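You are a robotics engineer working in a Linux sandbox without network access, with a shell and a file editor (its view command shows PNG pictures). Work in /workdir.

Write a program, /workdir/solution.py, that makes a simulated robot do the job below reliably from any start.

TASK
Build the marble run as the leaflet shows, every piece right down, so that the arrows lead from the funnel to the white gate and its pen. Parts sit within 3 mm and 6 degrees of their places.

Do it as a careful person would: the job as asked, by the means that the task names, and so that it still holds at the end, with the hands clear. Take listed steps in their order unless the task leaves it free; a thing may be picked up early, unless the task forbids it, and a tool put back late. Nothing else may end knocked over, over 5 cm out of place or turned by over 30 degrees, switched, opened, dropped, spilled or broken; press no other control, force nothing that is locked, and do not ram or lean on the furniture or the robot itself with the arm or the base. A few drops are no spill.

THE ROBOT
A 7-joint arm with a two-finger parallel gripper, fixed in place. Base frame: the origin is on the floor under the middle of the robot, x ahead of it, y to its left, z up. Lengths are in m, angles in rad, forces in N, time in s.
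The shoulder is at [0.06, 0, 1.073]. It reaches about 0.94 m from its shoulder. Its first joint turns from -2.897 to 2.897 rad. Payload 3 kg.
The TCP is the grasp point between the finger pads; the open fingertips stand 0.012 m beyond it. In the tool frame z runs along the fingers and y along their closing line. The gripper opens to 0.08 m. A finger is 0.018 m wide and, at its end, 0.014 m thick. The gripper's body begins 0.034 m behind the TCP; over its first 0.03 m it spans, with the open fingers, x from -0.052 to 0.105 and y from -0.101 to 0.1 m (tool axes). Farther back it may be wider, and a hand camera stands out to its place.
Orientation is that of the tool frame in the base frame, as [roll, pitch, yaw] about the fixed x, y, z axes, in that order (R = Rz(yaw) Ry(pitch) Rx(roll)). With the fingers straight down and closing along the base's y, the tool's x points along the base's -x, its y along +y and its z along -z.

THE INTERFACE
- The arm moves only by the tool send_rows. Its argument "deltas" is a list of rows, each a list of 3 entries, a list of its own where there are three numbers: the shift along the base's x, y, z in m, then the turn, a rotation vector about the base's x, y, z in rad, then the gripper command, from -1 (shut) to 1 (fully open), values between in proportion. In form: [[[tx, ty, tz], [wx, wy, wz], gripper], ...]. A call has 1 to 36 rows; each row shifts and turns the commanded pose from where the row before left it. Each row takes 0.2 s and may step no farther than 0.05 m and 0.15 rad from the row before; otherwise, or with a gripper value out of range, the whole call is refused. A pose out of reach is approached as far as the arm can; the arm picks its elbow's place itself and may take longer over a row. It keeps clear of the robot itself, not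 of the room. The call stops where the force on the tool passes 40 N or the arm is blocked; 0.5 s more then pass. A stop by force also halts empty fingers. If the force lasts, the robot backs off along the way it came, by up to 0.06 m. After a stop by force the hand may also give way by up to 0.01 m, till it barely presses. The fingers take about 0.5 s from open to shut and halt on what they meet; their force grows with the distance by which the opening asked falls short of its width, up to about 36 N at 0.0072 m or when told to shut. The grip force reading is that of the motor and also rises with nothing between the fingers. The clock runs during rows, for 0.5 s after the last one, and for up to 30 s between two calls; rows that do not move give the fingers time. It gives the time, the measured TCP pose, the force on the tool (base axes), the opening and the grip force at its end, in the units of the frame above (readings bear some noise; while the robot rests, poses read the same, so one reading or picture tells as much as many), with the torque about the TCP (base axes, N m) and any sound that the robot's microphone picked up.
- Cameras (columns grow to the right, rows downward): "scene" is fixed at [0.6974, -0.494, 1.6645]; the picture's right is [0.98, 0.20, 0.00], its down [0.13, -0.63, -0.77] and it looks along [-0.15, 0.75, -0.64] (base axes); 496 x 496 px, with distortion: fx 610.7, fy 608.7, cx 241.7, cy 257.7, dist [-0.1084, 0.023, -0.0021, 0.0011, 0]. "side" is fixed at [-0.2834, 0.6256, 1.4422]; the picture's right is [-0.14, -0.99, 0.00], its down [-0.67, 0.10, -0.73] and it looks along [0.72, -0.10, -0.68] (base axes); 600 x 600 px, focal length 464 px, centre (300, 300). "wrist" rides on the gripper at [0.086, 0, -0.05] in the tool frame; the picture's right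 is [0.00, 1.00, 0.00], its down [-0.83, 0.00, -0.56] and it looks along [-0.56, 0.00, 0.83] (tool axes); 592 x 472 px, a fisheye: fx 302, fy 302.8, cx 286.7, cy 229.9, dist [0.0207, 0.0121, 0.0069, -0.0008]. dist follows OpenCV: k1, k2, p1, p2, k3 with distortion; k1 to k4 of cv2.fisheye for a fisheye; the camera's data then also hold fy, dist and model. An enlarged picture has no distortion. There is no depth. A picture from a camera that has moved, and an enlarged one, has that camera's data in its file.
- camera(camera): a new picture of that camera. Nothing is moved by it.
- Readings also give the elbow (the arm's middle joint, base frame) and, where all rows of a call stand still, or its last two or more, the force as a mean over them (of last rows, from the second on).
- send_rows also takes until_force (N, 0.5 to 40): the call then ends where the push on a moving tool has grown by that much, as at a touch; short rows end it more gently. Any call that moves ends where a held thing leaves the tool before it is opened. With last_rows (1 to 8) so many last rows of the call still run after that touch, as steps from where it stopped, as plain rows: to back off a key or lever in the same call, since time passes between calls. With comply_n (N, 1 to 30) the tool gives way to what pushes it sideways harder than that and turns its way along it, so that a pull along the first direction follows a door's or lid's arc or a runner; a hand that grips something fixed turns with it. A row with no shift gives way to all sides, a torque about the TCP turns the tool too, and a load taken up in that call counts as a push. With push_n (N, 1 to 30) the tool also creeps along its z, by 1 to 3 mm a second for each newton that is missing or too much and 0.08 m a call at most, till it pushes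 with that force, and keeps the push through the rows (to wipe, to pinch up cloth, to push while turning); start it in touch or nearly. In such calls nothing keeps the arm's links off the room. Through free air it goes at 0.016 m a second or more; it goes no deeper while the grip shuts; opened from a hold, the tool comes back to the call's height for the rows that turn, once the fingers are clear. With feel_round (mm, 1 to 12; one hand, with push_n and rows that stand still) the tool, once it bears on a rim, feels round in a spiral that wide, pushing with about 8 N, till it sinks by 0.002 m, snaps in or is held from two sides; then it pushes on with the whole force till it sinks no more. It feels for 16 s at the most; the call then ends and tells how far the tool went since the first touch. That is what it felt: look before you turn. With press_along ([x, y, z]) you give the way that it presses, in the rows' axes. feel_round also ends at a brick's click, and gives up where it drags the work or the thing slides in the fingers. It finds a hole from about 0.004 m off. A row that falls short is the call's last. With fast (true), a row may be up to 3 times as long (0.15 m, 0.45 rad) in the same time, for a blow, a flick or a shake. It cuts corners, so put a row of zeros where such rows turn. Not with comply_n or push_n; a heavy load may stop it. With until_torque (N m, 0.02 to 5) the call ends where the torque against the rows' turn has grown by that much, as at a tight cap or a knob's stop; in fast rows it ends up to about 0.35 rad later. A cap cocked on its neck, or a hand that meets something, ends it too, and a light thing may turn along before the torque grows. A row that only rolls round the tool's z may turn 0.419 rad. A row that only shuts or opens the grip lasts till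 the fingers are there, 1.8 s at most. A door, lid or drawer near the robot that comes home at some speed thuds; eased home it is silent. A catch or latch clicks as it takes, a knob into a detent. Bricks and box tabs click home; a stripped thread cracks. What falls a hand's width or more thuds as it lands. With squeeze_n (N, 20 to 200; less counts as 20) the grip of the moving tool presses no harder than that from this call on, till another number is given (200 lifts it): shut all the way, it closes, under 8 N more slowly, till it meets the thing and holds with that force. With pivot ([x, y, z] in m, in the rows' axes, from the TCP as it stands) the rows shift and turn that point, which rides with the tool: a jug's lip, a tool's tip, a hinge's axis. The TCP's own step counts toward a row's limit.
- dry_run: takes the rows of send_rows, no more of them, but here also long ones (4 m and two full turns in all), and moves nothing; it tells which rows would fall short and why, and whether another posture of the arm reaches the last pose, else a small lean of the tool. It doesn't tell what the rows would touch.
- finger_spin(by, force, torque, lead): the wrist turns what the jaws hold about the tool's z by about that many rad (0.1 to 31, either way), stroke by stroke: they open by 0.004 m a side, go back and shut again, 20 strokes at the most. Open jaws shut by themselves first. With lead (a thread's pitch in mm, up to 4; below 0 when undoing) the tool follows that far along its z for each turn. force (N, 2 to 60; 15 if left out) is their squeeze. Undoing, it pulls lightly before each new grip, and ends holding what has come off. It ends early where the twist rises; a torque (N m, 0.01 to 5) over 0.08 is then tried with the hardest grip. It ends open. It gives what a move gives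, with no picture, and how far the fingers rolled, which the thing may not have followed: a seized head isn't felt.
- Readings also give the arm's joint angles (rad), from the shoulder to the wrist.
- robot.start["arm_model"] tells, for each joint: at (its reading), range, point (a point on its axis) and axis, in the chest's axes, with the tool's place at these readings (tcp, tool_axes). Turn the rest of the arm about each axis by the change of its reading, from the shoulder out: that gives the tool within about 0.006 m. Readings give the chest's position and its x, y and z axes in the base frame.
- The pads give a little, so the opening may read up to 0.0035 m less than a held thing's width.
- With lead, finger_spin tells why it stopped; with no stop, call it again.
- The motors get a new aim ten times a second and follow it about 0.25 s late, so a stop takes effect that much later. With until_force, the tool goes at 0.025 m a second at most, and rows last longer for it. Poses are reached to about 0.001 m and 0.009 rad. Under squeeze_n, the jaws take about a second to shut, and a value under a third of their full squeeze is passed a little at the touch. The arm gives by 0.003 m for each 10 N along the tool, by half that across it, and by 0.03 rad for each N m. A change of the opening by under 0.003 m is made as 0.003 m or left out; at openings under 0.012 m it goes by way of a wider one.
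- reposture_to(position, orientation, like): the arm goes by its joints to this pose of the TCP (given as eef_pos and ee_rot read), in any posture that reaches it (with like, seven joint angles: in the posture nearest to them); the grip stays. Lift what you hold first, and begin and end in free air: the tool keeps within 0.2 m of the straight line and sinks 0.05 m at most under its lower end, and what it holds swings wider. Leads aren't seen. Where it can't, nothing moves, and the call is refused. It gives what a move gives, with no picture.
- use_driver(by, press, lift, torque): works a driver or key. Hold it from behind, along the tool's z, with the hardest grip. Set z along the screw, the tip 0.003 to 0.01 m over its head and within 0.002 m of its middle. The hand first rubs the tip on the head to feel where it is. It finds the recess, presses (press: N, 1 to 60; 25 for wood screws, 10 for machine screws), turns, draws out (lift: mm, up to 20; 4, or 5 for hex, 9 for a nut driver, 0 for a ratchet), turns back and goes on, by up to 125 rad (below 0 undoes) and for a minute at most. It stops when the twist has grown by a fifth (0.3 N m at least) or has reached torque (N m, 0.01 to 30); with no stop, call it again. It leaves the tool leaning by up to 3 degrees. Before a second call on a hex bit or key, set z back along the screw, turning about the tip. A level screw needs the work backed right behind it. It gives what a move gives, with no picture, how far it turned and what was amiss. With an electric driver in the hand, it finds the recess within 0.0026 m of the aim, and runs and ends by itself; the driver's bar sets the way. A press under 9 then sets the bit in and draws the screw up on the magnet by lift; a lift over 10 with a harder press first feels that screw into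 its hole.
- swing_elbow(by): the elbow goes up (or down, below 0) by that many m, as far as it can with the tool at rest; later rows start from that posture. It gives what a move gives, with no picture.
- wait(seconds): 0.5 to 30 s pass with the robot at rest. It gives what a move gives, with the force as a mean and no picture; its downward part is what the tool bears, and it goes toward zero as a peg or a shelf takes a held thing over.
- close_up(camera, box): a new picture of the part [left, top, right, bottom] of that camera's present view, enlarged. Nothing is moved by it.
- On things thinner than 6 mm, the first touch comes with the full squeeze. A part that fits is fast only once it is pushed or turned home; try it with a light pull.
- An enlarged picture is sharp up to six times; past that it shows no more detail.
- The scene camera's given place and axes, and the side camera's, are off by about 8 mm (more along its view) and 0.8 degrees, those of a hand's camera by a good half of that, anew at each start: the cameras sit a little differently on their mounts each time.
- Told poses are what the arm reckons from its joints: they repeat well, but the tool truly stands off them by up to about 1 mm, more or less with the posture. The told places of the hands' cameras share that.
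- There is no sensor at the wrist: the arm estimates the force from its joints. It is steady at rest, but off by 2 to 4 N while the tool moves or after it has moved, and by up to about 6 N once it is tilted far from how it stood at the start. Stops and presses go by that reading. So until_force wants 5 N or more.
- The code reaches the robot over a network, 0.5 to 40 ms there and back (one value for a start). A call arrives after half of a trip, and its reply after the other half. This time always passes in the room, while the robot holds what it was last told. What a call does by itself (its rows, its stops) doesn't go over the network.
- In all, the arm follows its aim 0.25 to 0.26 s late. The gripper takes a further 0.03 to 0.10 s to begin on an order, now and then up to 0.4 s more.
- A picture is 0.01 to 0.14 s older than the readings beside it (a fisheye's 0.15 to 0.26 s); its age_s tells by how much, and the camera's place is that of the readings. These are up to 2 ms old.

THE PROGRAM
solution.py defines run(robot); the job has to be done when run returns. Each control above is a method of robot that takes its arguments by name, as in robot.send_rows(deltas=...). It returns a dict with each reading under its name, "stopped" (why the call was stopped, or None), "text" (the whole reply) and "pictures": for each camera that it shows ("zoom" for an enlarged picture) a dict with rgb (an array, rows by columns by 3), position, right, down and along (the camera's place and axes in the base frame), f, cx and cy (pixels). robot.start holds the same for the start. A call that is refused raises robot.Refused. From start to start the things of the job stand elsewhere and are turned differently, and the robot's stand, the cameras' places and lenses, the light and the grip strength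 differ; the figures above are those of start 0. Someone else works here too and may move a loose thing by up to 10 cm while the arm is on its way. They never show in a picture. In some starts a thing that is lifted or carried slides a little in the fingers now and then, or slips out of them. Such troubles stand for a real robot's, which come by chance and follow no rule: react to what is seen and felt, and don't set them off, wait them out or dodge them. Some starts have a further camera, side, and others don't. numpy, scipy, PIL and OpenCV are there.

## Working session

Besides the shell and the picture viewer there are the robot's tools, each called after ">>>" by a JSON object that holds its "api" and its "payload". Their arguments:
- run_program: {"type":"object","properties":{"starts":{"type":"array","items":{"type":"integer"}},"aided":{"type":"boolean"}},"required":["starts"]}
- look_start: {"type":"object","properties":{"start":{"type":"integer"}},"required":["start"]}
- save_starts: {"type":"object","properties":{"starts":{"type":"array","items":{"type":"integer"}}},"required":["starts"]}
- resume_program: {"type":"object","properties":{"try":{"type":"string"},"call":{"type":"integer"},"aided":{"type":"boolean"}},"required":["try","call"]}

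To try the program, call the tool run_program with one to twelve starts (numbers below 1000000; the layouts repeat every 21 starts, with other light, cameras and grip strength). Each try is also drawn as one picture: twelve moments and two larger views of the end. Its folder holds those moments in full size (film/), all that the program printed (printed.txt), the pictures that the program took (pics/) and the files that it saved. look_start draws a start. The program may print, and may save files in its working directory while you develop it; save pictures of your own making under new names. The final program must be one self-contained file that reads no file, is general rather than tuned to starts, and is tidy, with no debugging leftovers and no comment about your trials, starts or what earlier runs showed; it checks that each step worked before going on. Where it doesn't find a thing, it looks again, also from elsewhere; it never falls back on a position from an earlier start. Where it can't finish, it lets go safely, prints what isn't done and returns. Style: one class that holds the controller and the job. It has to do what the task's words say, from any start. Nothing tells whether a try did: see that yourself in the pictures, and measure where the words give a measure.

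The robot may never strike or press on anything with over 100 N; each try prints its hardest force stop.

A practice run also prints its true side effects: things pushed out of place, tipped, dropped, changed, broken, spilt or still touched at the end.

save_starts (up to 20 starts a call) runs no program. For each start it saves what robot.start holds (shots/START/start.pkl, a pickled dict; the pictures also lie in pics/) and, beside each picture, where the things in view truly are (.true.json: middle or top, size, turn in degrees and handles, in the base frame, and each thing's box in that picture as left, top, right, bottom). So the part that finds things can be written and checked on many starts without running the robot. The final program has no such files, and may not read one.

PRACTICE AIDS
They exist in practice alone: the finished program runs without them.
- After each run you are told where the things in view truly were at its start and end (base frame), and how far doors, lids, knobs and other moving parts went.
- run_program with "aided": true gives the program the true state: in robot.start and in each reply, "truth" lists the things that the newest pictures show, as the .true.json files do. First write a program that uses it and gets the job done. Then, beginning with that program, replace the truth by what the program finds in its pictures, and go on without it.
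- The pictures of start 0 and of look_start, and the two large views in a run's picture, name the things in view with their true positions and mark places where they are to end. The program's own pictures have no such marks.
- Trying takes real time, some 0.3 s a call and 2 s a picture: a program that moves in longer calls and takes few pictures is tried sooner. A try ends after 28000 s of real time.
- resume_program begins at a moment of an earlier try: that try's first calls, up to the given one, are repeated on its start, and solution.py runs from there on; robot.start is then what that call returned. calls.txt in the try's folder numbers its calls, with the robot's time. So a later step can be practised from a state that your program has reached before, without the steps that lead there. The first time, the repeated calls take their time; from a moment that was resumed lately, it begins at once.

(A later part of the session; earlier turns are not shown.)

```bash
cd /workdir && cat src/a_geometry.py src/b_camera.py src/c_fit.py
```

```text
"""Builds the marble run of the leaflet.

The hand's camera is calibrated on the room, and the base and the pieces are found by fitting
their shapes to its pictures. Each piece is then gripped, measured in the hand, felt down into
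its socket and checked by eye. A piece that lies on its side or is hard to reach is tilted or
set down on the way. Poses are 4 x 4 matrices in the robot's base frame, in metres.
"""
from collections import Counter
from functools import lru_cache
from itertools import combinations, compress, islice, product
from types import SimpleNamespace

import cv2
import numpy as np
from numpy.linalg import inv, norm
from scipy import ndimage
from scipy.optimize import least_squares, linear_sum_assignment
from scipy.spatial import cKDTree
from scipy.spatial.transform import Rotation

# The leaflet's steps: colour, kind, place along the base in socket spacings (the pen is at +1),
# storey, and turn against the base. Unturned, an arrow points to the pen's end of the base and
# the gate opens into the pen.
LEAFLET = [
    ("blue", "tube", -1, 0, 0), ("blue", "tube", 0, 0, 0), ("white", "gate", 1, 0, 0),
    ("blue", "tube", -1, 1, 0), ("red", "chute", 0.5, 1, 0),
    ("green", "chute", -0.5, 2, 0), ("yellow", "tube", 1, 2, 0),
    ("orange", "chute", -0.5, 3, np.pi), ("yellow", "tube", 1, 3, 0),
    ("teal", "spire", -1, 4, 0), ("purple", "chute", 0.5, 4, np.pi),
    ("yellow", "tube", 1, 5, 0),
    ("pink", "funnel", 1, 6, 0),
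]
HUES = {"purple": 270, "green": 122, "red": 358, "orange": 23, "pink": 342, "teal": 170, "blue": 217, "yellow": 41}

# The tilts at which a piece can rest on the table.
RESTS = {"tube": np.radians([0, 90, 180]), "gate": np.radians([0, 90, 180]), "spire": np.radians([0, 90, 116.6]),
         "chute": np.radians([0, 90, -90, 180]), "funnel": np.radians([0, 61.5, 180])}

# Where the pads may meet a piece: x, z and width in mm, and how much worse that is than the best.
TUBE_GRIPS = [(0, 33, 32, 0), (0, 39, 32, 0.3), (0, 44, 32, 0.9), (0, 17, 32, 1)]
GRIPS = {"tube": TUBE_GRIPS, "gate": TUBE_GRIPS,
         "spire": [(0, 19.5, 32, 0), (0, 22.5, 32, 0.3)], "funnel": [(0, 38, 58, 0), (0, 42, 58, 0.5)],
         "chute": [(0, 21, 24, 0), (-18, 22, 24, 0.5), (18, 20, 24, 0.5),
                   (-55, 35, 32, 2), (55, 35, 32, 2), (-55, 46, 32, 3), (55, 44, 32, 2.5)]}

# The kit at its nominal size; its true scale is measured on the base.
SPACING = 0.110       # between sockets
STOREY = 0.036        # from piece to piece in a column
FIRST_FOOT = 0.011    # of the lowest pieces, over the base's underside
SPIGOT = 0.009        # how deep a piece sinks into the one below
BOARD = 0.006         # thickness of the work board

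X, Y, Z = np.eye(3)
FINGERS_DOWN = np.diag([-1.0, 1.0, -1.0, 1.0])
FULL_OPENING = 0.08
PLAY = 0.012          # by which the open fingers are wider than the piece
LINK = 0.055          # radius of the wrist and the forearm
MOST_LEAN = 1.15      # of the fingers from straight down
CELL = 0.002          # of the map of heights
SEEN = 0.36           # the least agreement of an outline with the pictures that counts as a sighting


def changed(thing, **changes):
    return SimpleNamespace(**{**vars(thing), **changes})


# Rigid motions

def shift(vector):
    pose = np.eye(4)
    pose[:3, 3] = vector
    return pose


def turn(vector, about=(0, 0, 0)):
    pose = np.eye(4)
    pose[:3, :3] = cv2.Rodrigues(np.asarray(vector, float))[0]
    pose[:3, 3] = about - pose[:3, :3] @ about
    return pose


def frame(position, axes):
    pose = shift(position)
    pose[:3, :3] = Rotation.from_matrix(np.transpose(axes)).as_matrix()
    return pose


def moved(pose, points):
    """Points under a pose, or under each of a stack of poses."""
    origin = pose[..., None, :3, 3] if np.ndim(points) > 1 else pose[..., :3, 3]
    return points @ np.swapaxes(pose[..., :3, :3], -1, -2) + origin


def turn_between(start, end):
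    return Rotation.from_matrix(end[..., :3, :3] @ np.swapaxes(start[..., :3, :3], -1, -2)).as_rotvec()


def unit(vectors):
    return vectors / (norm(vectors, axis=-1, keepdims=True) + 1e-12)


def bearing(vectors):
    return np.arctan2(vectors[..., 1], vectors[..., 0])


def wrapped(angle, middle=0.0):
    return (angle - middle + np.pi) % (2 * np.pi) + middle - np.pi


def circle(count):
    return np.arange(count) * 2 * np.pi / count


def lean_and_yaw(tools):
    """Splits tool orientations into a yaw with the fingers down and a lean (rotation vector)."""
    along = tools[..., :3, 2]
    lean = unit(np.cross(-Z, along)) * np.arccos(np.clip(-along[..., 2:], -1, 1))
    return lean, bearing(Rotation.from_rotvec(-lean).apply(-tools[..., :3, 0]))


# Shapes, drawn in mm as quadrilaterals that run anticlockwise seen from outside

def skin(rings):
    rings = np.asarray(rings, float)
    corners = [rings[:-1, :-1], rings[:-1, 1:], rings[1:, 1:], rings[1:, :-1]]
    return np.stack(corners, 2).reshape(-1, 4, 3)


def lathe(profile, sides, x=0.0, start=0.0, end=2 * np.pi):
    angles = np.linspace(start, end, round(sides * (end - start) / (2 * np.pi)) + 1)
    return skin([[(x + r * np.cos(a), r * np.sin(a), z) for a in angles] for r, z in profile])


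def draw_kind(kind, fine):
    """A piece standing on z = 0. The rough drawing leaves out the chamfers."""
    sides = 40 if fine else 16
    foot = ([(11.9, 0), (13, 1.5)] if fine else [(12.6, 0)]) + [(13, 9), (16, 9)]
    rim = ([(16, 44.4), (15.4, 45)] if fine else [(16, 45)]) + [(13.8, 45)]
    tube = [(10.5, 0)] + foot + rim + [(13.8, 9), (10.5, 7), (10.5, 0)]
    if kind == "tube":
        return [lathe(tube, sides)]
    if kind == "spire":
        return [lathe([(0, 0)] + foot + [(16, 21), (2, 49), (0, 49)], sides)]
    if kind == "funnel":
        bowl = [(16, 17), (29, 31), (29, 43), (26.5, 43), (26.5, 32), (9.5, 17), (9.5, 0)]
        return [lathe([(9.5, 0)] + foot + bowl, sides)]
    if kind == "gate":
        sill, floor = [(0, 0)] + foot + [(16, 13)], [(13.8, 13), (0, 13)]
        lintel = [(16, 35)] + rim + [(13.8, 35)]
        left, right = np.radians([-90 - 37.5, -90 + 37.5])
        return [lathe(sill + lintel + floor, sides, 0, right, left + 2 * np.pi),
                lathe(sill + floor, sides, 0, left, right),
                lathe(lintel + lintel[:1], sides, 0, left, right)]
    if kind == "chute":
        def sloped(x, y, z):
            return x, y, 21.4 + z - 0.075 * x
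        section = [(-12, -8), (12, -8), (12, 8), (9.5, 8), (9.5, -5), (-9.5, -5), (-9.5, 8), (-12, 8), (-12, -8)]
        arrow = [[(-20, -1.4), (7, -1.4), (7, 1.4), (-20, 1.4)], [(7, -4.6), (20, 0), (7, 4.6), (7, 0)]]
        return [lathe([(0, 0)] + foot + rim + [(13.8, 20), (0, 20)], sides, -55), lathe(tube, sides, 55),
                skin([[sloped(x, y, z) for y, z in section] for x in (-45, 45)]),
                [[sloped(x, 12.2 * side, z) for x, z in outline[::-side]] for side in (-1, 1) for outline in arrow]]

    def corner(x, y, quarter):
        return [(x + 19.7 * np.cos(a), y + 19.7 * np.sin(a)) for a in np.radians(90 * quarter + np.arange(0, 91, 18))]

    def pen(out, z):
        bow = [(110 - (27 + out) * np.cos(a), -60 - (27 + out) * np.sin(a), z) for a in np.linspace(0, np.pi, 7)]
        return [(90 - out, -12, z)] + bow + [(130 + out, -12, z)]
    plate = (corner(120, 15, 0) + corner(-120, 15, 1) + corner(-120, -15, 2) + [(80.3, -34.7)]
             + corner(100, -70, 2) + corner(120, -70, 3) + [(139.7, 15)])
    hub = [(110, 0)] * len(plate)
    return ([skin([[(x, y, z) for x, y in ring] for ring, z in ((hub, 0), (plate, 0), (plate, 7), (hub, 7))]),
             skin([pen(1.5, 7), pen(1.5, 19), pen(-1.5, 19), pen(-1.5, 7)])]
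            + [lathe([(17, 7), (17, 20), (13.8, 20), (13.8, 7)], sides, x) for x in (-110, 0, 110)])


def cover(quads, gap):
    """Points all over the quadrilaterals, at most a gap apart."""
    points = []
    for a, b, c, d in quads:
        u = np.linspace(0, 1, int(max(norm(b - a), norm(c - d)) / gap) + 2)[:, None, None]
        v = np.linspace(0, 1, int(max(norm(d - a), norm(c - b)) / gap) + 2)[:, None]
        points.append(((a + (b - a) * u) * (1 - v) + (d + (c - d) * u) * v).reshape(-1, 3))
    return np.unique(np.concatenate(points).round(5), axis=0)


def make_shape(kind, fine):
    """A kind's faces, and short strokes along their edges with the two faces that meet there."""
    quads = np.concatenate(draw_kind(kind, fine)) / 1000
    normals = unit(np.cross(quads[:, 2] - quads[:, 0], quads[:, 3] - quads[:, 1]))
    edges = {}
    for face, quad in enumerate(quads.round(6).tolist()):
        for a, b in zip(quad, quad[1:] + quad[:1]):
            if a != b:
                edges.setdefault((*min(a, b), *max(a, b)), []).append(face)
    strokes, faces = [], []
    for ends, shared in edges.items():
        a, b = np.reshape(ends, (2, 3))
        count = max(1, round(norm(b - a) / (0.002 if fine else 0.005)))
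        strokes += [a + (b - a) * [[i], [i + 1]] / count for i in range(count)]
        faces += [(shared[0], shared[-1])] * count
    one, other = np.transpose(faces)
    return SimpleNamespace(quads=quads, normals=normals, strokes=np.stack(strokes, 1), one=one, other=other,
                           sharp=(one == other) | ((normals[one] * normals[other]).sum(1) < 0.85))


def window_of(gate):
    """The gate's shape with none but the strokes round its window."""
    points = gate.strokes.mean(0)
    keep = (abs(points[:, 2] - 0.024) < 0.0115) & (abs(bearing(points) + np.pi / 2) < np.radians(38))
    return changed(gate, strokes=gate.strokes[:, keep], one=gate.one[keep], other=gate.other[keep], sharp=gate.sharp[keep])


KINDS = ("base", "chute", "funnel", "spire", "gate", "tube")
ROUGH = {kind: make_shape(kind, False) for kind in KINDS}
FINE = {kind: make_shape(kind, True) for kind in KINDS}
WINDOW = {**FINE, "gate": window_of(FINE["gate"])}
SURFACE = {kind: cover(ROUGH[kind].quads, 0.003) for kind in KINDS}
MIDDLE = 0.024 * Z


def hand_blocks(opening):
    """The fingers, the gripper's body, the wrist and what is fixed to them, as blocks of two
    rectangles each, in the tool frame. The camera's block comes last."""
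    def block(*levels):
        return [[(x0, y0, z), (x1, y0, z), (x1, y1, z), (x0, y1, z)] for x0, x1, y0, y1, z in levels]
    half = 500 * opening
    finger = np.array([block((-9, 9, half, half + 14.5, 12), (-9, 9, half, half + 14.5, -6)),
                       block((-9, 9, half + 8, half + 15, -6), (-11, 11, half + 13, half + 27, -24)),
                       block((-11, 11, half + 13, half + 27, -24), (-11, 11, half + 13, half + 27, -36))])
    camera = [[(106, y, -65), (86, y, -79), (72, y, -59), (92, y, -45)] for y in (-15, 15)]
    return np.concatenate([finger, finger * [1, -1, 1], [
        block((-20, 20, -102, 102, -34), (-32, 32, -102, 102, -105)),
        block((-45, 45, -90, 90, -110), (-45, 45, -90, 90, -150)),
        block((-52, -27, -17, 17, -43), (-52, -27, -17, 17, -83)),
        block((25, 30, -7, 7, -82), (75, 80, -7, 7, -62)), camera]]) / 1000


def block_faces(block):
    return np.concatenate([block, skin(block[:, [0, 1, 2, 3, 0]])])


@lru_cache
def hand_points(opening):
    return np.concatenate([cover(block_faces(block), 0.007 if index < 6 else 0.016)
                           for index, block in enumerate(hand_blocks(opening))])


# The hand's camera

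def make_view(picture):
    told = frame(picture["position"], [picture[axis] for axis in ("right", "down", "along")])
    return SimpleNamespace(rgb=picture["rgb"], told=told, pose=told, dist=picture.get("dist"),
                           focal=np.array([picture["f"], picture.get("fy", picture["f"])]),
                           centre=np.array([picture["cx"], picture["cy"]]) - 0.5)


def stretch(view, angle):
    """The fisheye's radius at an angle off its axis, over that angle."""
    return np.polyval([*view.dist[::-1], 1], np.minimum(angle, 1.6) ** 2)


def project(view, points):
    local = (points - view.pose[:3, 3]) @ view.pose[:3, :3]
    if view.dist is None:
        return local[..., :2] / np.maximum(local[..., 2:], 0.001) * view.focal + view.centre
    across = np.hypot(local[..., :1], local[..., 1:2]) + 1e-9
    angle = np.arctan2(across, local[..., 2:])
    return local[..., :2] * (angle * stretch(view, angle) / across) * view.focal + view.centre


def rays(view, pixels):
    """The pixels' directions in the camera's own frame."""
    flat = (pixels - view.centre) / view.focal
    radius = norm(flat, axis=-1, keepdims=True)
    angle = np.arctan(radius)
    if view.dist is not None:
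        for _ in range(8):
            angle = radius / stretch(view, angle)
    return np.concatenate([unit(flat) * np.sin(angle), np.cos(angle)], -1)


def sample(image, pixels):
    """The image at these pixels; zero outside it."""
    flat = np.reshape(pixels, (-1, 2)).astype(np.float32)
    padded = np.pad(flat, ((0, 1024 - len(flat) % 1024), (0, 0))).reshape(-1, 1024, 2)
    values = cv2.remap(image, padded, None, cv2.INTER_LINEAR).reshape(-1, *image.shape[2:])
    return values[:len(flat)].reshape(pixels.shape[:-1] + image.shape[2:])


def crossings(eye, points, quads):
    """How far beyond each point its line of sight crosses each quadrilateral; infinite for a miss."""
    corners, sight = (quads - eye).astype(np.float32), (points - eye).astype(np.float32)
    normals = np.cross(corners[:, 2] - corners[:, 0], corners[:, 3] - corners[:, 1])
    offsets = (corners[:, 0] * normals).sum(1)
    walls = np.cross(corners, np.roll(corners, -1, 1) - corners) * np.copysign(1, offsets)[:, None, None]
    inside = (sight @ walls.transpose(1, 2, 0) >= 0).all(0)
    return np.where(inside, (offsets / (sight @ normals.T + 1e-20) - 1) * norm(sight, axis=1)[:, None], np.inf)


def open_sight(view, mount, opening):
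    """The part of a picture that shows neither the hand nor the lens's dark corners."""
    height, width = view.rgb.shape[:2]
    sight = rays(view, np.stack(np.meshgrid(np.arange(1.5, width, 4), np.arange(1.5, height, 4)), -1))
    hand = np.concatenate([block_faces(block) for block in hand_blocks(opening)[:7]])
    free = np.isinf(crossings(mount[:3, 3], moved(mount, sight.reshape(-1, 3)), hand)).all(1).reshape(sight.shape[:2])
    free = cv2.erode((free & (sight[..., 2] > 0.47)).astype(np.uint8), np.ones((3, 3)))
    return cv2.resize(free, (width, height), interpolation=cv2.INTER_NEAREST)


def match_views(views):
    """Spots that two views share: the numbers of both views, and the spot's ray in each."""
    sift, spots, pairs = cv2.SIFT_create(1500, contrastThreshold=0.015, enable_precise_upscale=True), [], []
    for view in views:
        keys, looks = sift.detectAndCompute(cv2.cvtColor(view.rgb, cv2.COLOR_RGB2GRAY), view.free)
        spots.append((rays(view, np.array([key.pt for key in keys])), np.sqrt(looks / looks.sum(1, keepdims=True))))
    for i, j in combinations(range(len(views)), 2):
        apart = 1 - spots[i][1] @ spots[j][1].T
        nearest, best = apart.argmin(1), np.partition(apart, 1, axis=1)
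        sure = np.flatnonzero((best[:, 0] < 0.55 * best[:, 1]) & (apart.argmin(0)[nearest] == np.arange(len(apart))))
        pairs += [((i, j), (spots[i][0][k], spots[j][0][nearest[k]])) for k in sure]
    return map(np.array, zip(*pairs))


def calibrate(views):
    """How the camera truly sits against its told place, and the room's spots that show it."""
    numbers, sights = match_views(views)
    told = np.array([view.told for view in views])

    def lines(x):
        poses = (told @ shift(x[:3]) @ turn(x[3:]))[numbers]
        return poses[..., :3, 3].swapaxes(0, 1), (poses[..., :3, :3] @ sights[..., None])[..., 0].swapaxes(0, 1)

    def misses(x):
        (here, there), (a, b) = lines(x)
        planes = np.cross(there - here, [a, b])
        return (planes[0] * b).sum(1) / (norm(planes, axis=(0, 2)) + 1e-9)
    x = np.zeros(6)
    for noise in (0.01, 0.003, 0.001):
        x = least_squares(misses, x, loss="cauchy", f_scale=noise, x_scale=0.01).x
    (here, there), (a, b) = lines(x)
    across = np.cross(a, b)
    depth = (np.cross(there - here, b) * across).sum(1) / ((across ** 2).sum(1) + 1e-12)
    good = (abs(misses(x)) < 0.0025) & (norm(across, axis=1) > 0.2) & (depth > 0.1)
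    return shift(x[:3]) @ turn(x[3:]), (here + a * depth[:, None])[good]


def overlay(views, images, points):
    """What each view's image holds at these points; NaN where the view doesn't show them."""
    layers = []
    for view, image in zip(views, images):
        pixels = project(view, points)
        layers.append(sample(image, pixels).astype(np.float32))
        layers[-1][sample(view.free, pixels) == 0] = np.nan
    return np.array(layers)


def middling(layers):
    """The median of the layers that aren't NaN; zero where all are."""
    count = np.isfinite(layers).sum(0, keepdims=True)
    ranks = np.concatenate([(count - 1) // 2, count // 2])
    return np.nan_to_num(np.take_along_axis(np.sort(layers, 0), ranks, 0).mean(0))


# Fitting shapes to pictures. A thing has a kind, a pose and a scale.

def sized(thing):
    return thing.pose @ np.diag([thing.scale] * 3 + [1])


def surface(thing):
    return moved(sized(thing), SURFACE[thing.kind])


def middle(thing):
    return moved(sized(thing), MIDDLE)


def mark_edges(view):
    """Adds the picture's smoothed tones, and its edges' strengths and (doubled) angles."""
    tones = cv2.GaussianBlur(np.sqrt(view.rgb + np.float32(5)), (0, 0), 0.8)
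    right, down = cv2.Sobel(tones, -1, 1, 0), cv2.Sobel(tones, -1, 0, 1)
    power = (right ** 2 + down ** 2).sum(2)
    grain = max(float(np.median(power[view.free > 0])), 0.3)
    view.tones, view.strength = tones / grain ** 0.5, power / (power + 6 * grain)
    view.angles = np.dstack([(right ** 2 - down ** 2).sum(2), (2 * right * down).sum(2)])
    view.angles /= (power + 6 * grain)[..., None]
    return view


def outline(things, eye, others=(), shapes=FINE):
    """The things' edges that show from the eye, as short strokes: two ends x strokes x 3. An edge
    just in front of a parallel face of the same thing doesn't show."""
    sides, strokes = [], []
    for thing in [*things, *others]:
        shape, pose = shapes[thing.kind], sized(thing)
        front = ((moved(inv(pose), eye) - shape.quads[:, 0]) * shape.normals).sum(1) > 0
        sides.append((shape, pose, front, moved(pose, shape.quads[front])))
    for shape, pose, front, own in sides[:len(things)]:
        edge = (front[shape.one] != front[shape.other]) | (shape.sharp & front[shape.one])
        lines = moved(pose, shape.strokes[:, edge])
        parallel = shape.normals[np.where(front[shape.one], shape.one, shape.other)[edge]] @ shape.normals[front].T > 0.9
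        beyond = crossings(eye, lines.mean(0), own)
        lines = lines[:, ~((beyond < -0.0003) | (parallel & (beyond > 0.001) & (beyond < 0.01))).any(1)]
        for quads in (side[3] for side in sides if side[3] is not own):
            corners = unit(quads.reshape(-1, 3) - eye)
            hidden = unit(lines[0] - eye) @ corners.mean(0) >= (corners @ corners.mean(0)).min()
            if hidden.any():
                hidden[hidden] = crossings(eye, lines[:, hidden].mean(0), quads).min(1) < -0.0003
                lines = lines[:, ~hidden]
        strokes.append(lines)
    return np.concatenate(strokes, 1)


def draw(view, strokes):
    """The strokes' pixels, normals and lengths in a picture; no length where it doesn't show them."""
    starts, ends = project(view, strokes)
    pixels, ways = (starts + ends) / 2, ends - starts
    return pixels, unit(ways)[:, ::-1] * [1, -1], norm(ways, axis=1) * sample(view.free, pixels)


def agreement(things, views, shifts=np.zeros((1, 3)), others=(), shapes=FINE, doubt=30):
    """How well the outline runs along the pictures' edges (up to 1), for each shift of the things.
    An outline of which fewer pixels show than the doubt counts for little."""
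    total, length, centre = np.zeros(len(shifts)), doubt, np.mean([middle(thing) for thing in things], 0)
    for view in views:
        pixels, normals, lengths = draw(view, outline(things, view.pose[:3, 3], others, shapes))
        slides = (project(view, centre + shifts) - project(view, centre)).astype(np.float32)
        found = sample(view.angles, pixels.astype(np.float32) + slides[:, None]).reshape(len(shifts), -1)
        total += found @ (lengths * [np.cos(2 * bearing(normals)), np.sin(2 * bearing(normals))]).T.ravel()
        length += lengths.sum()
    return total / length


def nearest_edges(view, pixels, normals, reach):
    """How far along its normal each pixel lies from an edge within about that reach, and a weight."""
    steps = np.arange(-round(2.5 * reach) - 1.5, round(2.5 * reach) + 2, 0.5)
    tones = sample(view.tones, pixels[:, None] + normals[:, None] * steps[:, None])
    slope = norm(tones[:, 2:] - tones[:, :-2], axis=2)
    before, here, after, steps = slope[:, :-2], slope[:, 1:-1], slope[:, 2:], steps[2:-2]
    trust = (here > before) * (here >= after) * here ** 2 / (here ** 2 + 0.15)
    best = np.arange(len(pixels)), (trust * here ** 0.3 * np.exp(-0.5 * (steps / reach) ** 2)).argmax(1)
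    bend = np.minimum(before - 2 * here + after, -1e-6)
    miss = steps[best[1]] + np.clip(0.25 * (before - after) / bend, -0.5, 0.5)[best]
    return miss, trust[best] / (1 + (miss / reach) ** 2) ** 2


def fit(things, views, motion, spread, slack, others=()):
    """The parameters x, about as large as spread at most, for which motion(x, view) lays the
    things' outline on the pictures' edges. At first these may lie off it by slack (m)."""
    x = np.zeros(len(spread))
    for stage in (1, 0.5, 0.25, 0.1):
        seen = [(view, outline(things, moved(inv(motion(x, view)), view.pose[:3, 3]), others)) for view in views]
        for _ in range(3):
            stiffness, pull = np.eye(len(x)), -x / spread
            for view, strokes in seen:
                now = moved(motion(x, view), strokes)
                pixels, normals, lengths = draw(view, now)
                if lengths.sum() > 20:
                    zoom = view.focal[0] / np.average(norm(now[0] - view.pose[:3, 3], axis=1), weights=lengths)
                    miss, weight = nearest_edges(view, pixels, normals, max(stage * slack * zoom, 0.8))
                    nudges = np.array([motion(x + nudge, view) for nudge in 0.001 * np.diag(spread)])
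                    effect = ((project(view, moved(nudges, strokes[0])) - project(view, now[0])) * normals).sum(2)
                    weighted = 0.15 * weight * lengths * effect / 0.001
                    stiffness, pull = stiffness + weighted @ effect.T / 0.001, pull + weighted @ miss
            x += np.linalg.solve(stiffness, pull) * spread
    return x


def fit_motion(things, views, slack, turns, others=()):
    """The rigid motion that fits things to pictures; turns: how far they may be off about x, y, z."""
    centre = np.mean([middle(thing) for thing in things], 0)

    def motion(x, view=None):
        return shift(x[:3]) @ turn(x[3:], centre)
    return motion(fit(things, views, motion, np.array([slack] * 3 + list(turns)), slack, others))


def fit_camera(base, things, views, slack):
    """Fits the camera's seat, the kit's scale and the base's pose together. Gives the change of the seat."""
    centre = base.pose[:3, 3]

    def resized(x):
        return changed(base, pose=shift(x[6:9]) @ turn(x[9:12], centre) @ base.pose, scale=base.scale + x[12])

    def seat(x):
        return shift(x[:3]) @ turn(x[3:6])

    def motion(x, view):
        return view.pose @ inv(view.pose @ seat(x)) @ sized(resized(x)) @ inv(sized(base))
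    x = fit([base], views, motion, np.array([0.01] * 9 + [0.002, 0.002, 0.1, 0.1]), slack, things)
    vars(base).update(vars(resized(x)))
    return seat(x)


def grid(*steps):
    """All points with these x, y and z."""
    return np.stack(np.meshgrid(*steps, indexing="ij"), -1).reshape(-1, 3)


def around(reach, gap):
    return np.arange(-round(reach / gap), round(reach / gap) + 1) * gap


def coarse(view, point, pixel):
    """A smaller copy of a view, whose pixels are that wide (m) at the point."""
    factor = min(1.0, norm(point - view.pose[:3, 3]) / pixel / view.focal[0])
    rgb, free = (cv2.resize(image, None, None, factor, factor, cv2.INTER_AREA) for image in (view.rgb, view.free))
    return mark_edges(changed(view, rgb=rgb, free=free, focal=view.focal * factor,
                              centre=(view.centre + 0.5) * factor - 0.5))


def best_of(guesses, views, shifts, others=(), shapes=ROUGH):
    """The guess that agrees best with the pictures, under the best of the shifts."""
    scores = np.array([agreement([guess], views, shifts, others, shapes) for guess in guesses])
    which, way = np.unravel_index(scores.argmax(), scores.shape)
    return changed(guesses[which], pose=shift(shifts[way]) @ guesses[which].pose)
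```

```bash
cd /workdir && cat src/c_find.py src/c_hold.py
```

```text
# Finding the board, the base and the pieces

def plan_view(views, images, pose, half, gap):
    """Points over a rectangle of the pose's x-y plane, and what most of the images hold there."""
    xs, ys = around(half[0], gap), around(half[1], gap)
    points = moved(pose, grid(xs, ys, [0])).reshape(len(xs), len(ys), 3)
    return points, middling(overlay(views, images, points))


def find_level(views, near):
    """The height at which the views agree best on what lies round a point."""
    images = [cv2.GaussianBlur(np.log(view.rgb + np.float32(10)), (0, 0), 2) for view in views]

    def discord(rise):
        layers = overlay(views, images, near + grid(around(0.25, 0.006), around(0.25, 0.006), [rise]))
        return np.nanmean(abs(layers - middling(layers)))
    return near[2] + min(around(0.15, 0.003), key=discord)


def find_board(views, near):
    """The pale blue board at a point's height: its pose (x away from the robot) and half sizes."""
    points, rgb = plan_view(views, [view.rgb for view in views], shift(near), (0.6, 0.6), 0.003)
    blueness = np.clip(128 + 200 * (rgb[..., 2] - rgb[..., 0]) / (rgb[..., 2] + rgb[..., 0] + 1), 60, 135)
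    close = (norm(points - near, axis=2) < 0.3) & rgb.any(2)
    limit = cv2.threshold(blueness[close].astype(np.uint8), 0, 1, cv2.THRESH_OTSU)[0]
    patches = ndimage.label(ndimage.binary_opening((blueness > limit) & rgb.any(2), iterations=7))[0]
    patch = patches == 1 + np.bincount(patches[close])[1:].argmax()
    spots = points[ndimage.binary_fill_holes(patch)]

    def bounds(yaw):
        return np.percentile(moved(turn(-yaw * Z), spots), [1, 99], axis=0)
    yaw = min(bearing(spots.mean(0)) + around(0.78, 0.01), key=lambda yaw: np.ptp(bounds(yaw), 0)[:2].prod())
    return SimpleNamespace(pose=turn(yaw * Z) @ shift(bounds(yaw).mean(0)), half=np.ptp(bounds(yaw), 0)[:2] * 0.515)


def facing(views, point, count):
    """The nearest views that show a point and what is round it."""
    corners = point + grid([-0.02, 0.02], [-0.02, 0.02], [0])
    showing = [view for view in views if sample(view.free, project(view, corners)).all()]
    return sorted(showing, key=lambda view: norm(point - view.pose[:3, 3]) / view.focal[0])[:count]


def likely_places(points, likeness, kind):
    """Poses at which a kind's footprint covers most of a plan view's likeness, the best first."""
    gap, heading = norm(points[1, 0] - points[0, 0]), bearing(points[1, 0] - points[0, 0])
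    yaws = circle(72 if kind in ("base", "chute") else 1)
    half, matches = int(norm(SURFACE[kind][:, :2], axis=1).max() / gap) + 1, []
    for yaw in yaws:
        footprint = np.zeros((2 * half + 1, 2 * half + 1), np.float32)
        footprint[tuple((moved(turn(yaw * Z), SURFACE[kind])[:, :2] / gap + half + 0.5).astype(int).T)] = 1
        matches.append(cv2.filter2D(likeness, -1, footprint, borderType=cv2.BORDER_CONSTANT))
    match, way = np.max(matches, 0), np.argmax(matches, 0)
    while match.max() > 1:
        cell = np.unravel_index(match.argmax(), match.shape)
        yield shift(points[cell]) @ turn((heading + yaws[way[cell]]) * Z)
        match[norm(points - points[cell], axis=2) < 0.02] = 0


def find_base(views, board):
    """The base, roughly: a dark grey plate on the board."""
    points, rgb = plan_view(views, [view.rgb for view in views], board.pose, board.half + 0.05, 0.004)
    dark = np.clip(1 - rgb.max(2) / np.median(rgb.max(2)) - np.ptp(rgb, 2) / (rgb.max(2) + 1), 0, 0.25)
    pose = next(likely_places(points, dark, "base"), board.pose)
    guesses = [SimpleNamespace(kind="base", pose=pose @ turn((flip + yaw) * Z), scale=1 + more)
               for flip, yaw, more in product(circle(2), around(0.09, 0.03), around(0.12, 0.03))]
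    views = [coarse(view, pose[:3, 3], 0.002) for view in facing(views, pose[:3, 3], 6)]
    base = best_of(guesses, views, grid(around(0.018, 0.003), around(0.018, 0.003), [-0.005]))
    return best_of([base], views, grid(around(0.004, 0.002), around(0.004, 0.002), around(0.016, 0.002)))


def tone(points, views):
    """The prevailing colour at these points."""
    return middling(overlay(views, [view.rgb for view in views], points).reshape(-1, 3)) + 1


def colour_miss(rgb, colour):
    """How unlike a named colour these tones are, taken against grey; up to 1 is alike."""
    hue, saturation, _ = np.moveaxis(cv2.cvtColor(np.float32(rgb).reshape(-1, 1, 3), cv2.COLOR_RGB2HSV)
                                     .reshape(rgb.shape), -1, 0)
    if colour == "white":
        return saturation / 0.3
    return np.hypot(wrapped(np.radians(hue - HUES[colour])) / 0.45, np.maximum(0.35 - saturation, 0) / 0.15)


def resting(piece, place, tilt, yaw, spin=0.0):
    """The piece at rest with its middle over a place: spun about its axis, tilted and turned."""
    piece = changed(piece, pose=turn(yaw * Z) @ turn(tilt * X) @ turn(spin * Z) @ shift(-piece.scale * MIDDLE))
    return changed(piece, pose=shift(place - surface(piece)[:, 2].min() * Z) @ piece.pose)


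def spun(piece, angle):
    return changed(piece, pose=piece.pose @ turn(angle * Z))


def find_window(gate, views, others):
    """The gate, spun so that its window lies where the pictures show it."""
    return max((spun(gate, spin) for spin in circle(120)),
               key=lambda guess: agreement([guess], views, others=others, shapes=WINDOW, doubt=150)[0])


def recognise(piece, spot, heading, views, others):
    """The piece as it best explains the pictures near a spot on the table, with its score. For a
    chute, the heading is about that of its length."""
    views = facing(views, spot + MIDDLE, 7)
    small, guesses = [coarse(view, spot, 0.0014) for view in views[:5]], []
    shifts = grid(around(0.0175, 0.0025), around(0.0175, 0.0025), [0, BOARD, 2 * BOARD])
    for tilt in RESTS[piece.kind]:
        if piece.kind == "chute":
            yaws = heading + around(0.21, 0.07) + circle(2)[:, None]
        else:
            yaws = circle(24).reshape(4, 6) if np.sin(tilt) > 0.1 else [[0]]
        for near in yaws:
            guess = best_of([resting(piece, spot, tilt, yaw) for yaw in near], small, shifts)
            if piece.kind == "gate":
                guess = best_of([spun(guess, spin) for spin in circle(16)], small, grid(*[around(0.002, 0.002)] * 3))
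            guesses.append(changed(guess, score=agreement([guess], small, shapes=ROUGH)[0]))
    best = max(guesses, key=lambda guess: guess.score)
    guesses = [refit(guess, views, others) for guess in guesses if guess.score > max(0.8 * best.score, 0.3)]
    return max(guesses, key=lambda guess: guess.score + 0.04 * guess.pose[2, 2], default=best)


def sighting(things, views, others=()):
    """The things' agreement with the pictures, less what the grain round about would give as well."""
    scores = agreement(things, views, grid(*[[0, -0.008, 0.008]] * 2, [0]), others)
    return scores[0] - 0.5 * max(np.percentile(scores, 30), 0)


def refit(piece, views, others, slack=0.003):
    piece = changed(piece, pose=fit_motion([piece], views, slack, (0.05, 0.05, 0.1), others) @ piece.pose)
    return changed(piece, score=sighting([piece], views, others))


def busy(view):
    """Where a picture has edges of all directions close together."""
    return cv2.GaussianBlur(view.strength, (0, 0), 7) - norm(cv2.GaussianBlur(view.angles, (0, 0), 7), axis=2)


def core(piece):
    return middle(piece) + grid(*[around(0.008, 0.002)] * 3)


def covered(points, things, gap):
    """Which points lie, seen from above, within a gap of the things."""
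    taken = cKDTree(np.concatenate([surface(thing)[:, :2] for thing in things]))
    return taken.query(points[..., :2], distance_upper_bound=gap)[0] < gap


def find_pieces(wanted, views, board, grey, known):
    """Looks for the wanted pieces on and round the board, and gives a pose to those that show."""
    level, half = board.pose @ shift([0.05, 0, MIDDLE[2] - BOARD]), board.half + (0.17, 0.22)
    points, rgb = plan_view(views, [view.rgb for view in views], level, half, 0.004)
    edges, known = plan_view(views, [busy(view) for view in views], level, half, 0.004)[1], list(known)
    for kind in KINDS:
        pieces, finds, pairs, places = [piece for piece in wanted if piece.kind == kind], [], [], []
        for colour, count in Counter(piece.colour for piece in pieces).items():
            likeness = cv2.GaussianBlur(edges * np.exp(-colour_miss(rgb / grey, colour) ** 4), (0, 0), 1)
            likeness -= 0.8 * ndimage.grey_opening(ndimage.grey_closing(likeness, 3), 19)    # too wide for a piece
            ranked = islice(likely_places(points, likeness * ~covered(points, known, 0.006), kind), 10 + 5 * count)
            places += [(rank / count, pose) for rank, pose in enumerate(ranked)]
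        for _, pose in sorted(places, key=lambda place: place[0]):
            near = [thing for thing in known if norm(middle(thing) - pose[:3, 3]) < 0.15]
            found = recognise(pieces[0], pose[:3, 3] - MIDDLE, bearing(pose[:3, 0]), views, near)
            found.miss = np.array([colour_miss(tone(core(found), views) / grey, piece.colour) for piece in pieces])
            beside = [not covered(core(found), [other], 0.002).any() for other in finds]
            if (found.score > SEEN and found.miss.min() < 1 and not covered(core(found), known, 0.002).any()
                    and all(apart or other.score < found.score for apart, other in zip(beside, finds))):
                finds = [*compress(finds, beside), found]
                worth = np.array([(other.miss < 1) * (other.score - 0.2 * other.miss ** 2) for other in finds])
                pairs = [(finds[i], pieces[j]) for i, j in zip(*linear_sum_assignment(-worth)) if worth[i, j]]
            if sum(other.score > 0.5 for other, _ in pairs) == len(pieces):
                break
        for found, piece in pairs:
            piece.pose, piece.score = found.pose, found.score
            known.append(piece)


def find_clutter(spots, board):
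    """Points on the tall things behind the board, with the leaflet's whole sheet and a margin."""
    spots = moved(inv(board.pose), spots)
    spots = spots[(spots > (board.half[0], -0.75, 0.02)).all(1) & (spots < (0.6, 0.75, 0.35)).all(1)]
    spots = spots[cKDTree(spots).query_ball_point(spots, 0.03, return_length=True) > 4]
    points = (spots[spots[:, 2] > 0.055, None] + grid(*[around(0.01, 0.005)] * 2, [0])).reshape(-1, 3)
    if len(spots) > 20:
        terms = np.c_[spots[:, 1:], np.ones(len(spots))]
        triples = np.random.default_rng(0).integers(len(spots), size=(300, 3))
        planes = np.linalg.pinv(terms[triples]) @ spots[triples, :1]
        on = max(abs((terms @ planes)[..., 0] - spots[:, 0]) < 0.005, key=np.sum)
        plane = np.linalg.pinv(terms[on]) @ spots[on, 0]
        sheet = grid(np.arange(spots[on, 1].min() - 0.08, spots[on, 1].max() + 0.08, 0.003), np.arange(0, 0.3, 0.003), [1])
        points = np.concatenate([points[points[:, 0] < points[:, 1:] @ plane[:2] + plane[2] - 0.02],
                                 points[(points[:, 1] < sheet[0, 0]) | (points[:, 1] > sheet[-1, 0])],
                                 np.c_[sheet @ plane, sheet[:, :2]]])
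    return moved(board.pose, points)


# Holding a piece. A hold is the tool's pose in the piece's frame.

def spin_of(piece):
    """How far a lying piece is spun about its axis, as resting() takes it."""
    return 0.0 if piece.kind == "chute" else np.pi / 2 - bearing(piece.pose[2, :3])


def off_rest(piece, tilt):
    """About how far (rad) the piece is from resting at that tilt."""
    return norm(resting(piece, Z, tilt, 0, spin_of(piece)).pose[2, :3] - piece.pose[2, :3])


def all_holds(piece):
    """The holds that come from above with the fingers about level, their widths and their flaws."""
    ways = np.array([turn((spin - spin_of(piece)) * Z) @ FINGERS_DOWN @ turn(tilt * Y)
                     for spin, tilt in product(circle(24), circle(72))])
    tools = piece.pose @ ways
    ways = ways[(-tools[:, 2, 2] > np.cos(MOST_LEAN)) & (abs(tools[:, 2, 1]) < 0.4)]
    grips = list(product(GRIPS[piece.kind], ((0.003, 0), (0.007, 0.6))))
    holds = [shift(piece.scale * np.array([x, 0, z]) / 1000) @ ways @ shift(-on_pad * Z)
             for (x, z, _, _), (on_pad, _) in grips]
    facts = [(piece.scale * width / 1000, flaw + more) for (_, _, width, flaw), (_, more) in grips]
    return np.concatenate(holds), *np.repeat(facts, len(ways), 0).T


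def fits_hand(piece, holds, width, poses):
    """With which holds only the pads touch the piece, and the fingers can rise from it at these poses."""
    points, fits = moved(inv(holds), piece.scale * SURFACE[piece.kind][::5]), np.ones(len(holds), bool)
    ups = [unit((pose @ holds)[:, None, 2, :3] * (1, 0, 1)) for pose in poses]
    swept = np.concatenate([points] + [points - rise * up for up in ups for rise in (0.012, 0.024)], 1)
    for index, block in enumerate(hand_blocks(width + 0.007)):
        low, high, near = block.min((0, 1)) - 0.003, block.max((0, 1)) + 0.003, swept if index < 6 else points
        fits &= ~((near > low) & (near < high)).all(2).any(1)
    return fits


def columns(step):
    """The columns that the piece of a step stands in."""
    return sorted({np.floor(LEAFLET[step][2]), np.ceil(LEAFLET[step][2])})


class Setback(Exception):
    """A step didn't go as planned."""
```

```bash
cd /workdir && cat src/d_arm.py
```

```text
class MarbleRun:
    def __init__(self, robot):
        self.robot, self.reading = robot, robot.start
        self.arm = SimpleNamespace(**{name: np.array(value) for name, value in robot.start["arm_model"].items()})
        self.arm.chest = np.array(robot.start["chest position"])
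        self.shoulder = self.arm.chest + self.arm.point[0]
        self.opening = FULL_OPENING
        self.mount = inv(self.tool()) @ make_view(robot.start["pictures"]["wrist"]).told
        self.seat = np.eye(4)    # how the camera truly sits on that mount
        self.board = self.base = self.grey = None
        self.pieces = [SimpleNamespace(colour=colour, kind=kind, pose=None, scale=1.0, step=None, tries=0)
                       for colour, kind, *_ in LEAFLET]
        self.held = self.hold = self.picked_at = None
        self.random = np.random.default_rng(0)

        # Until it is seen, the work is taken to be where the fixed camera looks, well below the hand.
        scene, level = make_view(robot.start["pictures"]["scene"]).pose, self.tool()[2, 3] - 0.3
        aim = scene[:3, 3] + scene[:3, 2] * (level - scene[2, 3]) / scene[2, 2]
        self.centre = np.r_[self.shoulder[:2] + 0.55 * unit((aim - self.shoulder)[:2]), level]
        self.ground = np.full((800, 800), level + 0.25, np.float32)

    # The arm

    def tool(self):
        """The measured pose of the tool."""
        return frame(self.reading["eef_pos"], Rotation.from_euler("xyz", self.reading["ee_rot"]).as_matrix().T)

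    def roll(self, tools):
        """About where the last joint stands at these poses."""
        angle = bearing(tools[..., :3, 3] - self.shoulder) - lean_and_yaw(tools)[1]
        return wrapped(angle, self.arm.range[6].mean())

    def chain(self, joints):
        """For sets of joint angles: the tool's pose, and a point on each joint's axis and that axis."""
        link = np.tile(shift(self.arm.chest), (len(joints), 1, 1))
        points, axes = [], []
        for angle, point, axis in zip((joints - self.arm.at).T, self.arm.point, self.arm.axis):
            points.append(moved(link, point))
            axes.append(link[:, :3, :3] @ axis)
            joint = np.tile(np.eye(4), (len(joints), 1, 1))
            joint[:, :3, :3] = Rotation.from_rotvec(angle[:, None] * axis).as_matrix()
            joint[:, :3, 3] = point - joint[:, :3, :3] @ point
            link = link @ joint
        return link @ frame(self.arm.tcp, self.arm.tool_axes), np.stack(points, 1), np.stack(axes, 1)

    def postures(self, tools):
        """Joint angles with the elbow up, and how far from its limits the arm then is (rad;
        negative where it doesn't reach)."""
        joints = np.tile([0, 0.3, 0, 1.8, 0, 1.05, 0], (len(tools), 1))
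        joints[:, 0], joints[:, 6] = bearing(tools[:, :3, 3] - self.shoulder), self.roll(tools)
        for _ in range(16):
            reached, points, axes = self.chain(joints)
            error = np.hstack([tools[:, :3, 3] - reached[:, :3, 3], 0.3 * turn_between(reached, tools)])
            effect = np.dstack([np.cross(axes, reached[:, None, :3, 3] - points), 0.3 * axes])
            effect[:, 2] = 0
            step = effect @ np.linalg.solve(effect.transpose(0, 2, 1) @ effect + 2e-4 * np.eye(6), error[..., None])
            joints += step[..., 0] / np.maximum(1, abs(step).max(1) / 0.4)
        low, high = self.arm.range.T.copy()
        low[3:6], high[4] = (0.55, -2.0, 0.2), 2.0    # short of a straight elbow or wrist
        spare = np.minimum(joints - low, high - joints).min(1)
        return joints, np.where(norm(error, axis=1) < 0.001, spare, -1.0)

    def between(self, start, end, bow):
        """Poses from start to end, round the shoulder. The wrist turns the way that its joint
        allows, and half way the fingers lean toward the robot by a further bow."""
        swing = wrapped(bearing(end[:3, 3] - self.shoulder) - bearing(start[:3, 3] - self.shoulder))
        ahead, across = turn(-swing * Z, self.shoulder) @ end, unit(np.cross(Z, start[:3, 3] - self.shoulder))
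        (lean, yaw), spin = lean_and_yaw(start), self.roll(start) - self.roll(end)
        tip, way = lean_and_yaw(ahead)[0] - lean, (ahead - start)[:3, 3]
        count = max(norm((end - start)[:3, 3]) / 0.03, (abs(spin + swing) + norm(tip) + 2 * abs(bow)) / 0.13)
        return np.array([turn(t * swing * Z, self.shoulder) @ shift(start[:3, 3] + t * way)
                         @ turn(lean + t * tip + np.sin(np.pi * t) * bow * across)
                         @ turn((yaw + t * spin) * Z) @ FINGERS_DOWN for t in np.linspace(0, 1, int(count) + 2)])

    def follow(self, poses, step=0.035, **options):
        """Moves through the poses and tells whether the tool got to the last one."""
        rows, grip = [], float(2 * self.opening / FULL_OPENING - 1)
        for start, end in zip([self.tool(), *poses], poses):
            way, twist = end[:3, 3] - start[:3, 3], turn_between(start, end)
            count = int(max(norm(way) / step, norm(twist) / 0.145)) + 1
            rows += [[(way / count).tolist(), (twist / count).tolist(), grip]] * count
        for first in range(0, len(rows), 36):
            self.reading = self.robot.send_rows(deltas=rows[first:first + 36], **options)
            self.check_grip()
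            if self.reading["stopped"] or "out of reach" in self.reading["text"]:
                return False
        return True

    def approach(self, pose):
        """Comes down to a pose nearby in short moves, each taking up what the one before missed."""
        for rise in (0.006, 0.002, 0, 0, 0):
            if not self.follow([shift(rise * Z) @ pose], 0.012):
                raise Setback("the arm was held up")
            if not rise and norm((self.tool() - pose)[:2, 3]) < 0.0004:
                return

    def lower(self, pose, beyond=0.0):
        """Goes gently down to a pose, or that much beyond it, but stops at a touch. Tells how far
        above the pose the tool then is."""
        self.follow([shift(-beyond * Z) @ pose], 0.004, until_force=8)
        return self.tool()[2, 3] - pose[2, 3]

    def way_to(self, goal):
        """Poses that lead to above the goal, over everything in between, with the joints at ease."""
        body, relief = hand_points(round(self.reading["gripper_width"], 2)), self.relief(self.held, 0.024)
        if self.held:
            body = np.concatenate([body, moved(inv(self.hold), self.held.scale * SURFACE[self.held.kind])])
        if not self.held or self.missing():
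            relief = np.maximum(relief, self.ground.min() + 0.055)
        wide = self.relief(self.held, LINK + 0.1) + LINK    # the elbow strays on the way
        paths = [self.between(self.tool(), goal, bow) for bow in (0, 0.3, -0.3, 0.6)]
        for path in paths:
            heights, links = path[:, 2, 3], self.links(self.postures(path)[0])
            spare = np.minimum(self.headroom(relief, moved(path, body)), self.headroom(wide, links)) - 0.015
            needed = np.maximum(ndimage.maximum_filter1d(heights - spare, 3), heights.min() if self.held else heights)
            heights[:] = np.minimum(np.maximum.accumulate(needed), np.maximum.accumulate(needed[::-1])[::-1])
        ease = np.array([min(self.postures(path)[1].min(), 0.3) for path in paths])
        return paths[np.argmax(ease > ease.max() - 0.08)]

    def travel(self, goal):
        """Goes to a pose anywhere over the table, and brings the elbow back up if it has strayed."""
        step = 0.018 if self.held else 0.04
        if self.follow(self.way_to(goal), step):
            elbow = self.chain(self.postures(self.tool()[None])[0])[1][0, 3]
            if norm(elbow - self.reading["elbow"]) > 0.065:
                self.reading = self.robot.swing_elbow(by=0.3)
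            if self.follow([goal], step):
                return
        raise Setback("the arm was held up on its way")

    def grip(self, opening):
        self.opening = min(opening, FULL_OPENING)
        still = [[0, 0, 0], [0, 0, 0], float(2 * self.opening / FULL_OPENING - 1)]
        self.reading = self.robot.send_rows(deltas=[still] * 3)

    def check_grip(self):
        if self.held and self.reading["gripper_width"] < 0.008:
            piece, self.held = self.held, None
            piece.pose = None
            raise Setback(f"the {piece.colour} {piece.kind} isn't in the hand")

    # Keeping clear

    def things(self, without=None):
        """The base and the pieces whose places are known."""
        return [thing for thing in (self.base, *self.pieces) if thing and thing.pose is not None and thing is not without]

    def missing(self):
        return [piece for piece in self.pieces if piece.pose is None]

    def cells(self, points):
        index = np.clip((points[..., :2] - self.centre[:2]) / CELL + len(self.ground) / 2, 0, len(self.ground) - 1)
        return index[..., 0].astype(int), index[..., 1].astype(int)

    def relief(self, without, gap):
        """The map of heights, with all but one of the things on it, and everything widened by a gap."""
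        heights, rounds = self.ground.copy(), int(gap / 0.012) + 1
        for points in map(surface, self.things(without)):
            np.maximum.at(heights, self.cells(points), points[:, 2])
        disc = cv2.getStructuringElement(cv2.MORPH_ELLIPSE, (2 * round(gap / rounds / CELL) + 1,) * 2)
        return cv2.dilate(heights, disc, iterations=rounds)

    def reliefs(self, without):
        """The maps that the hand has to clear and had better clear at work, and the one for the wrist."""
        return self.relief(without, 0.004), self.relief(without, 0.014), self.relief(without, LINK + 0.03) + LINK

    def headroom(self, relief, points):
        return (points[..., 2] - relief[self.cells(points)]).min(-1)

    def links(self, joints):
        """The centres of balls that hold the wrist and the forearm, which bulges to the left."""
        tools, points, axes = self.chain(joints)
        forearm = ((0, -0.01), (0, 0.08), (0.07, 0.075), (0.14, 0.06), (0.22, 0.03), (0.22, 0), (0.3, 0))
        return np.stack([moved(tools, -back * Z) for back in (0.15, 0.21, 0.26)]
                        + [points[:, 5] - back * axes[:, 4] + left * axes[:, 5] for back, left in forearm], 1)

    def strain(self, tools, opening, reliefs, reserve=0.08):
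        """How awkward these poses of the tool are; infinite where something is in the way or the
        arm doesn't reach them with some reserve (rad)."""
        (tight, roomy, wide), hand = reliefs, hand_points(round(min(opening, FULL_OPENING), 3))
        strain, left = np.full(len(tools), np.inf), np.flatnonzero(-tools[:, 2, 2] > np.cos(MOST_LEAN - reserve))
        left = left[self.headroom(tight, moved(tools[left], hand[::23])) > 0]
        for some in np.split(left, range(300, len(left), 300)) if len(left) else ():
            joints, spare = self.postures(tools[some])
            points = moved(tools[some], hand) - np.where(hand[:, 2:] > -0.03, 0.001, 0.004) * Z
            cost = (2 * norm(lean_and_yaw(tools[some])[0], axis=1) ** 2 + 5 * abs(tools[some, 2, 1])
                    + 5 * np.maximum(0.28 - spare, 0) + (self.headroom(roomy, points) < 0))
            clear = (self.headroom(tight, points) > 0) & (self.headroom(wide, self.links(joints)) > 0)
            strain[some] = np.where(clear & (spare > reserve), cost, np.inf)
        return strain
```

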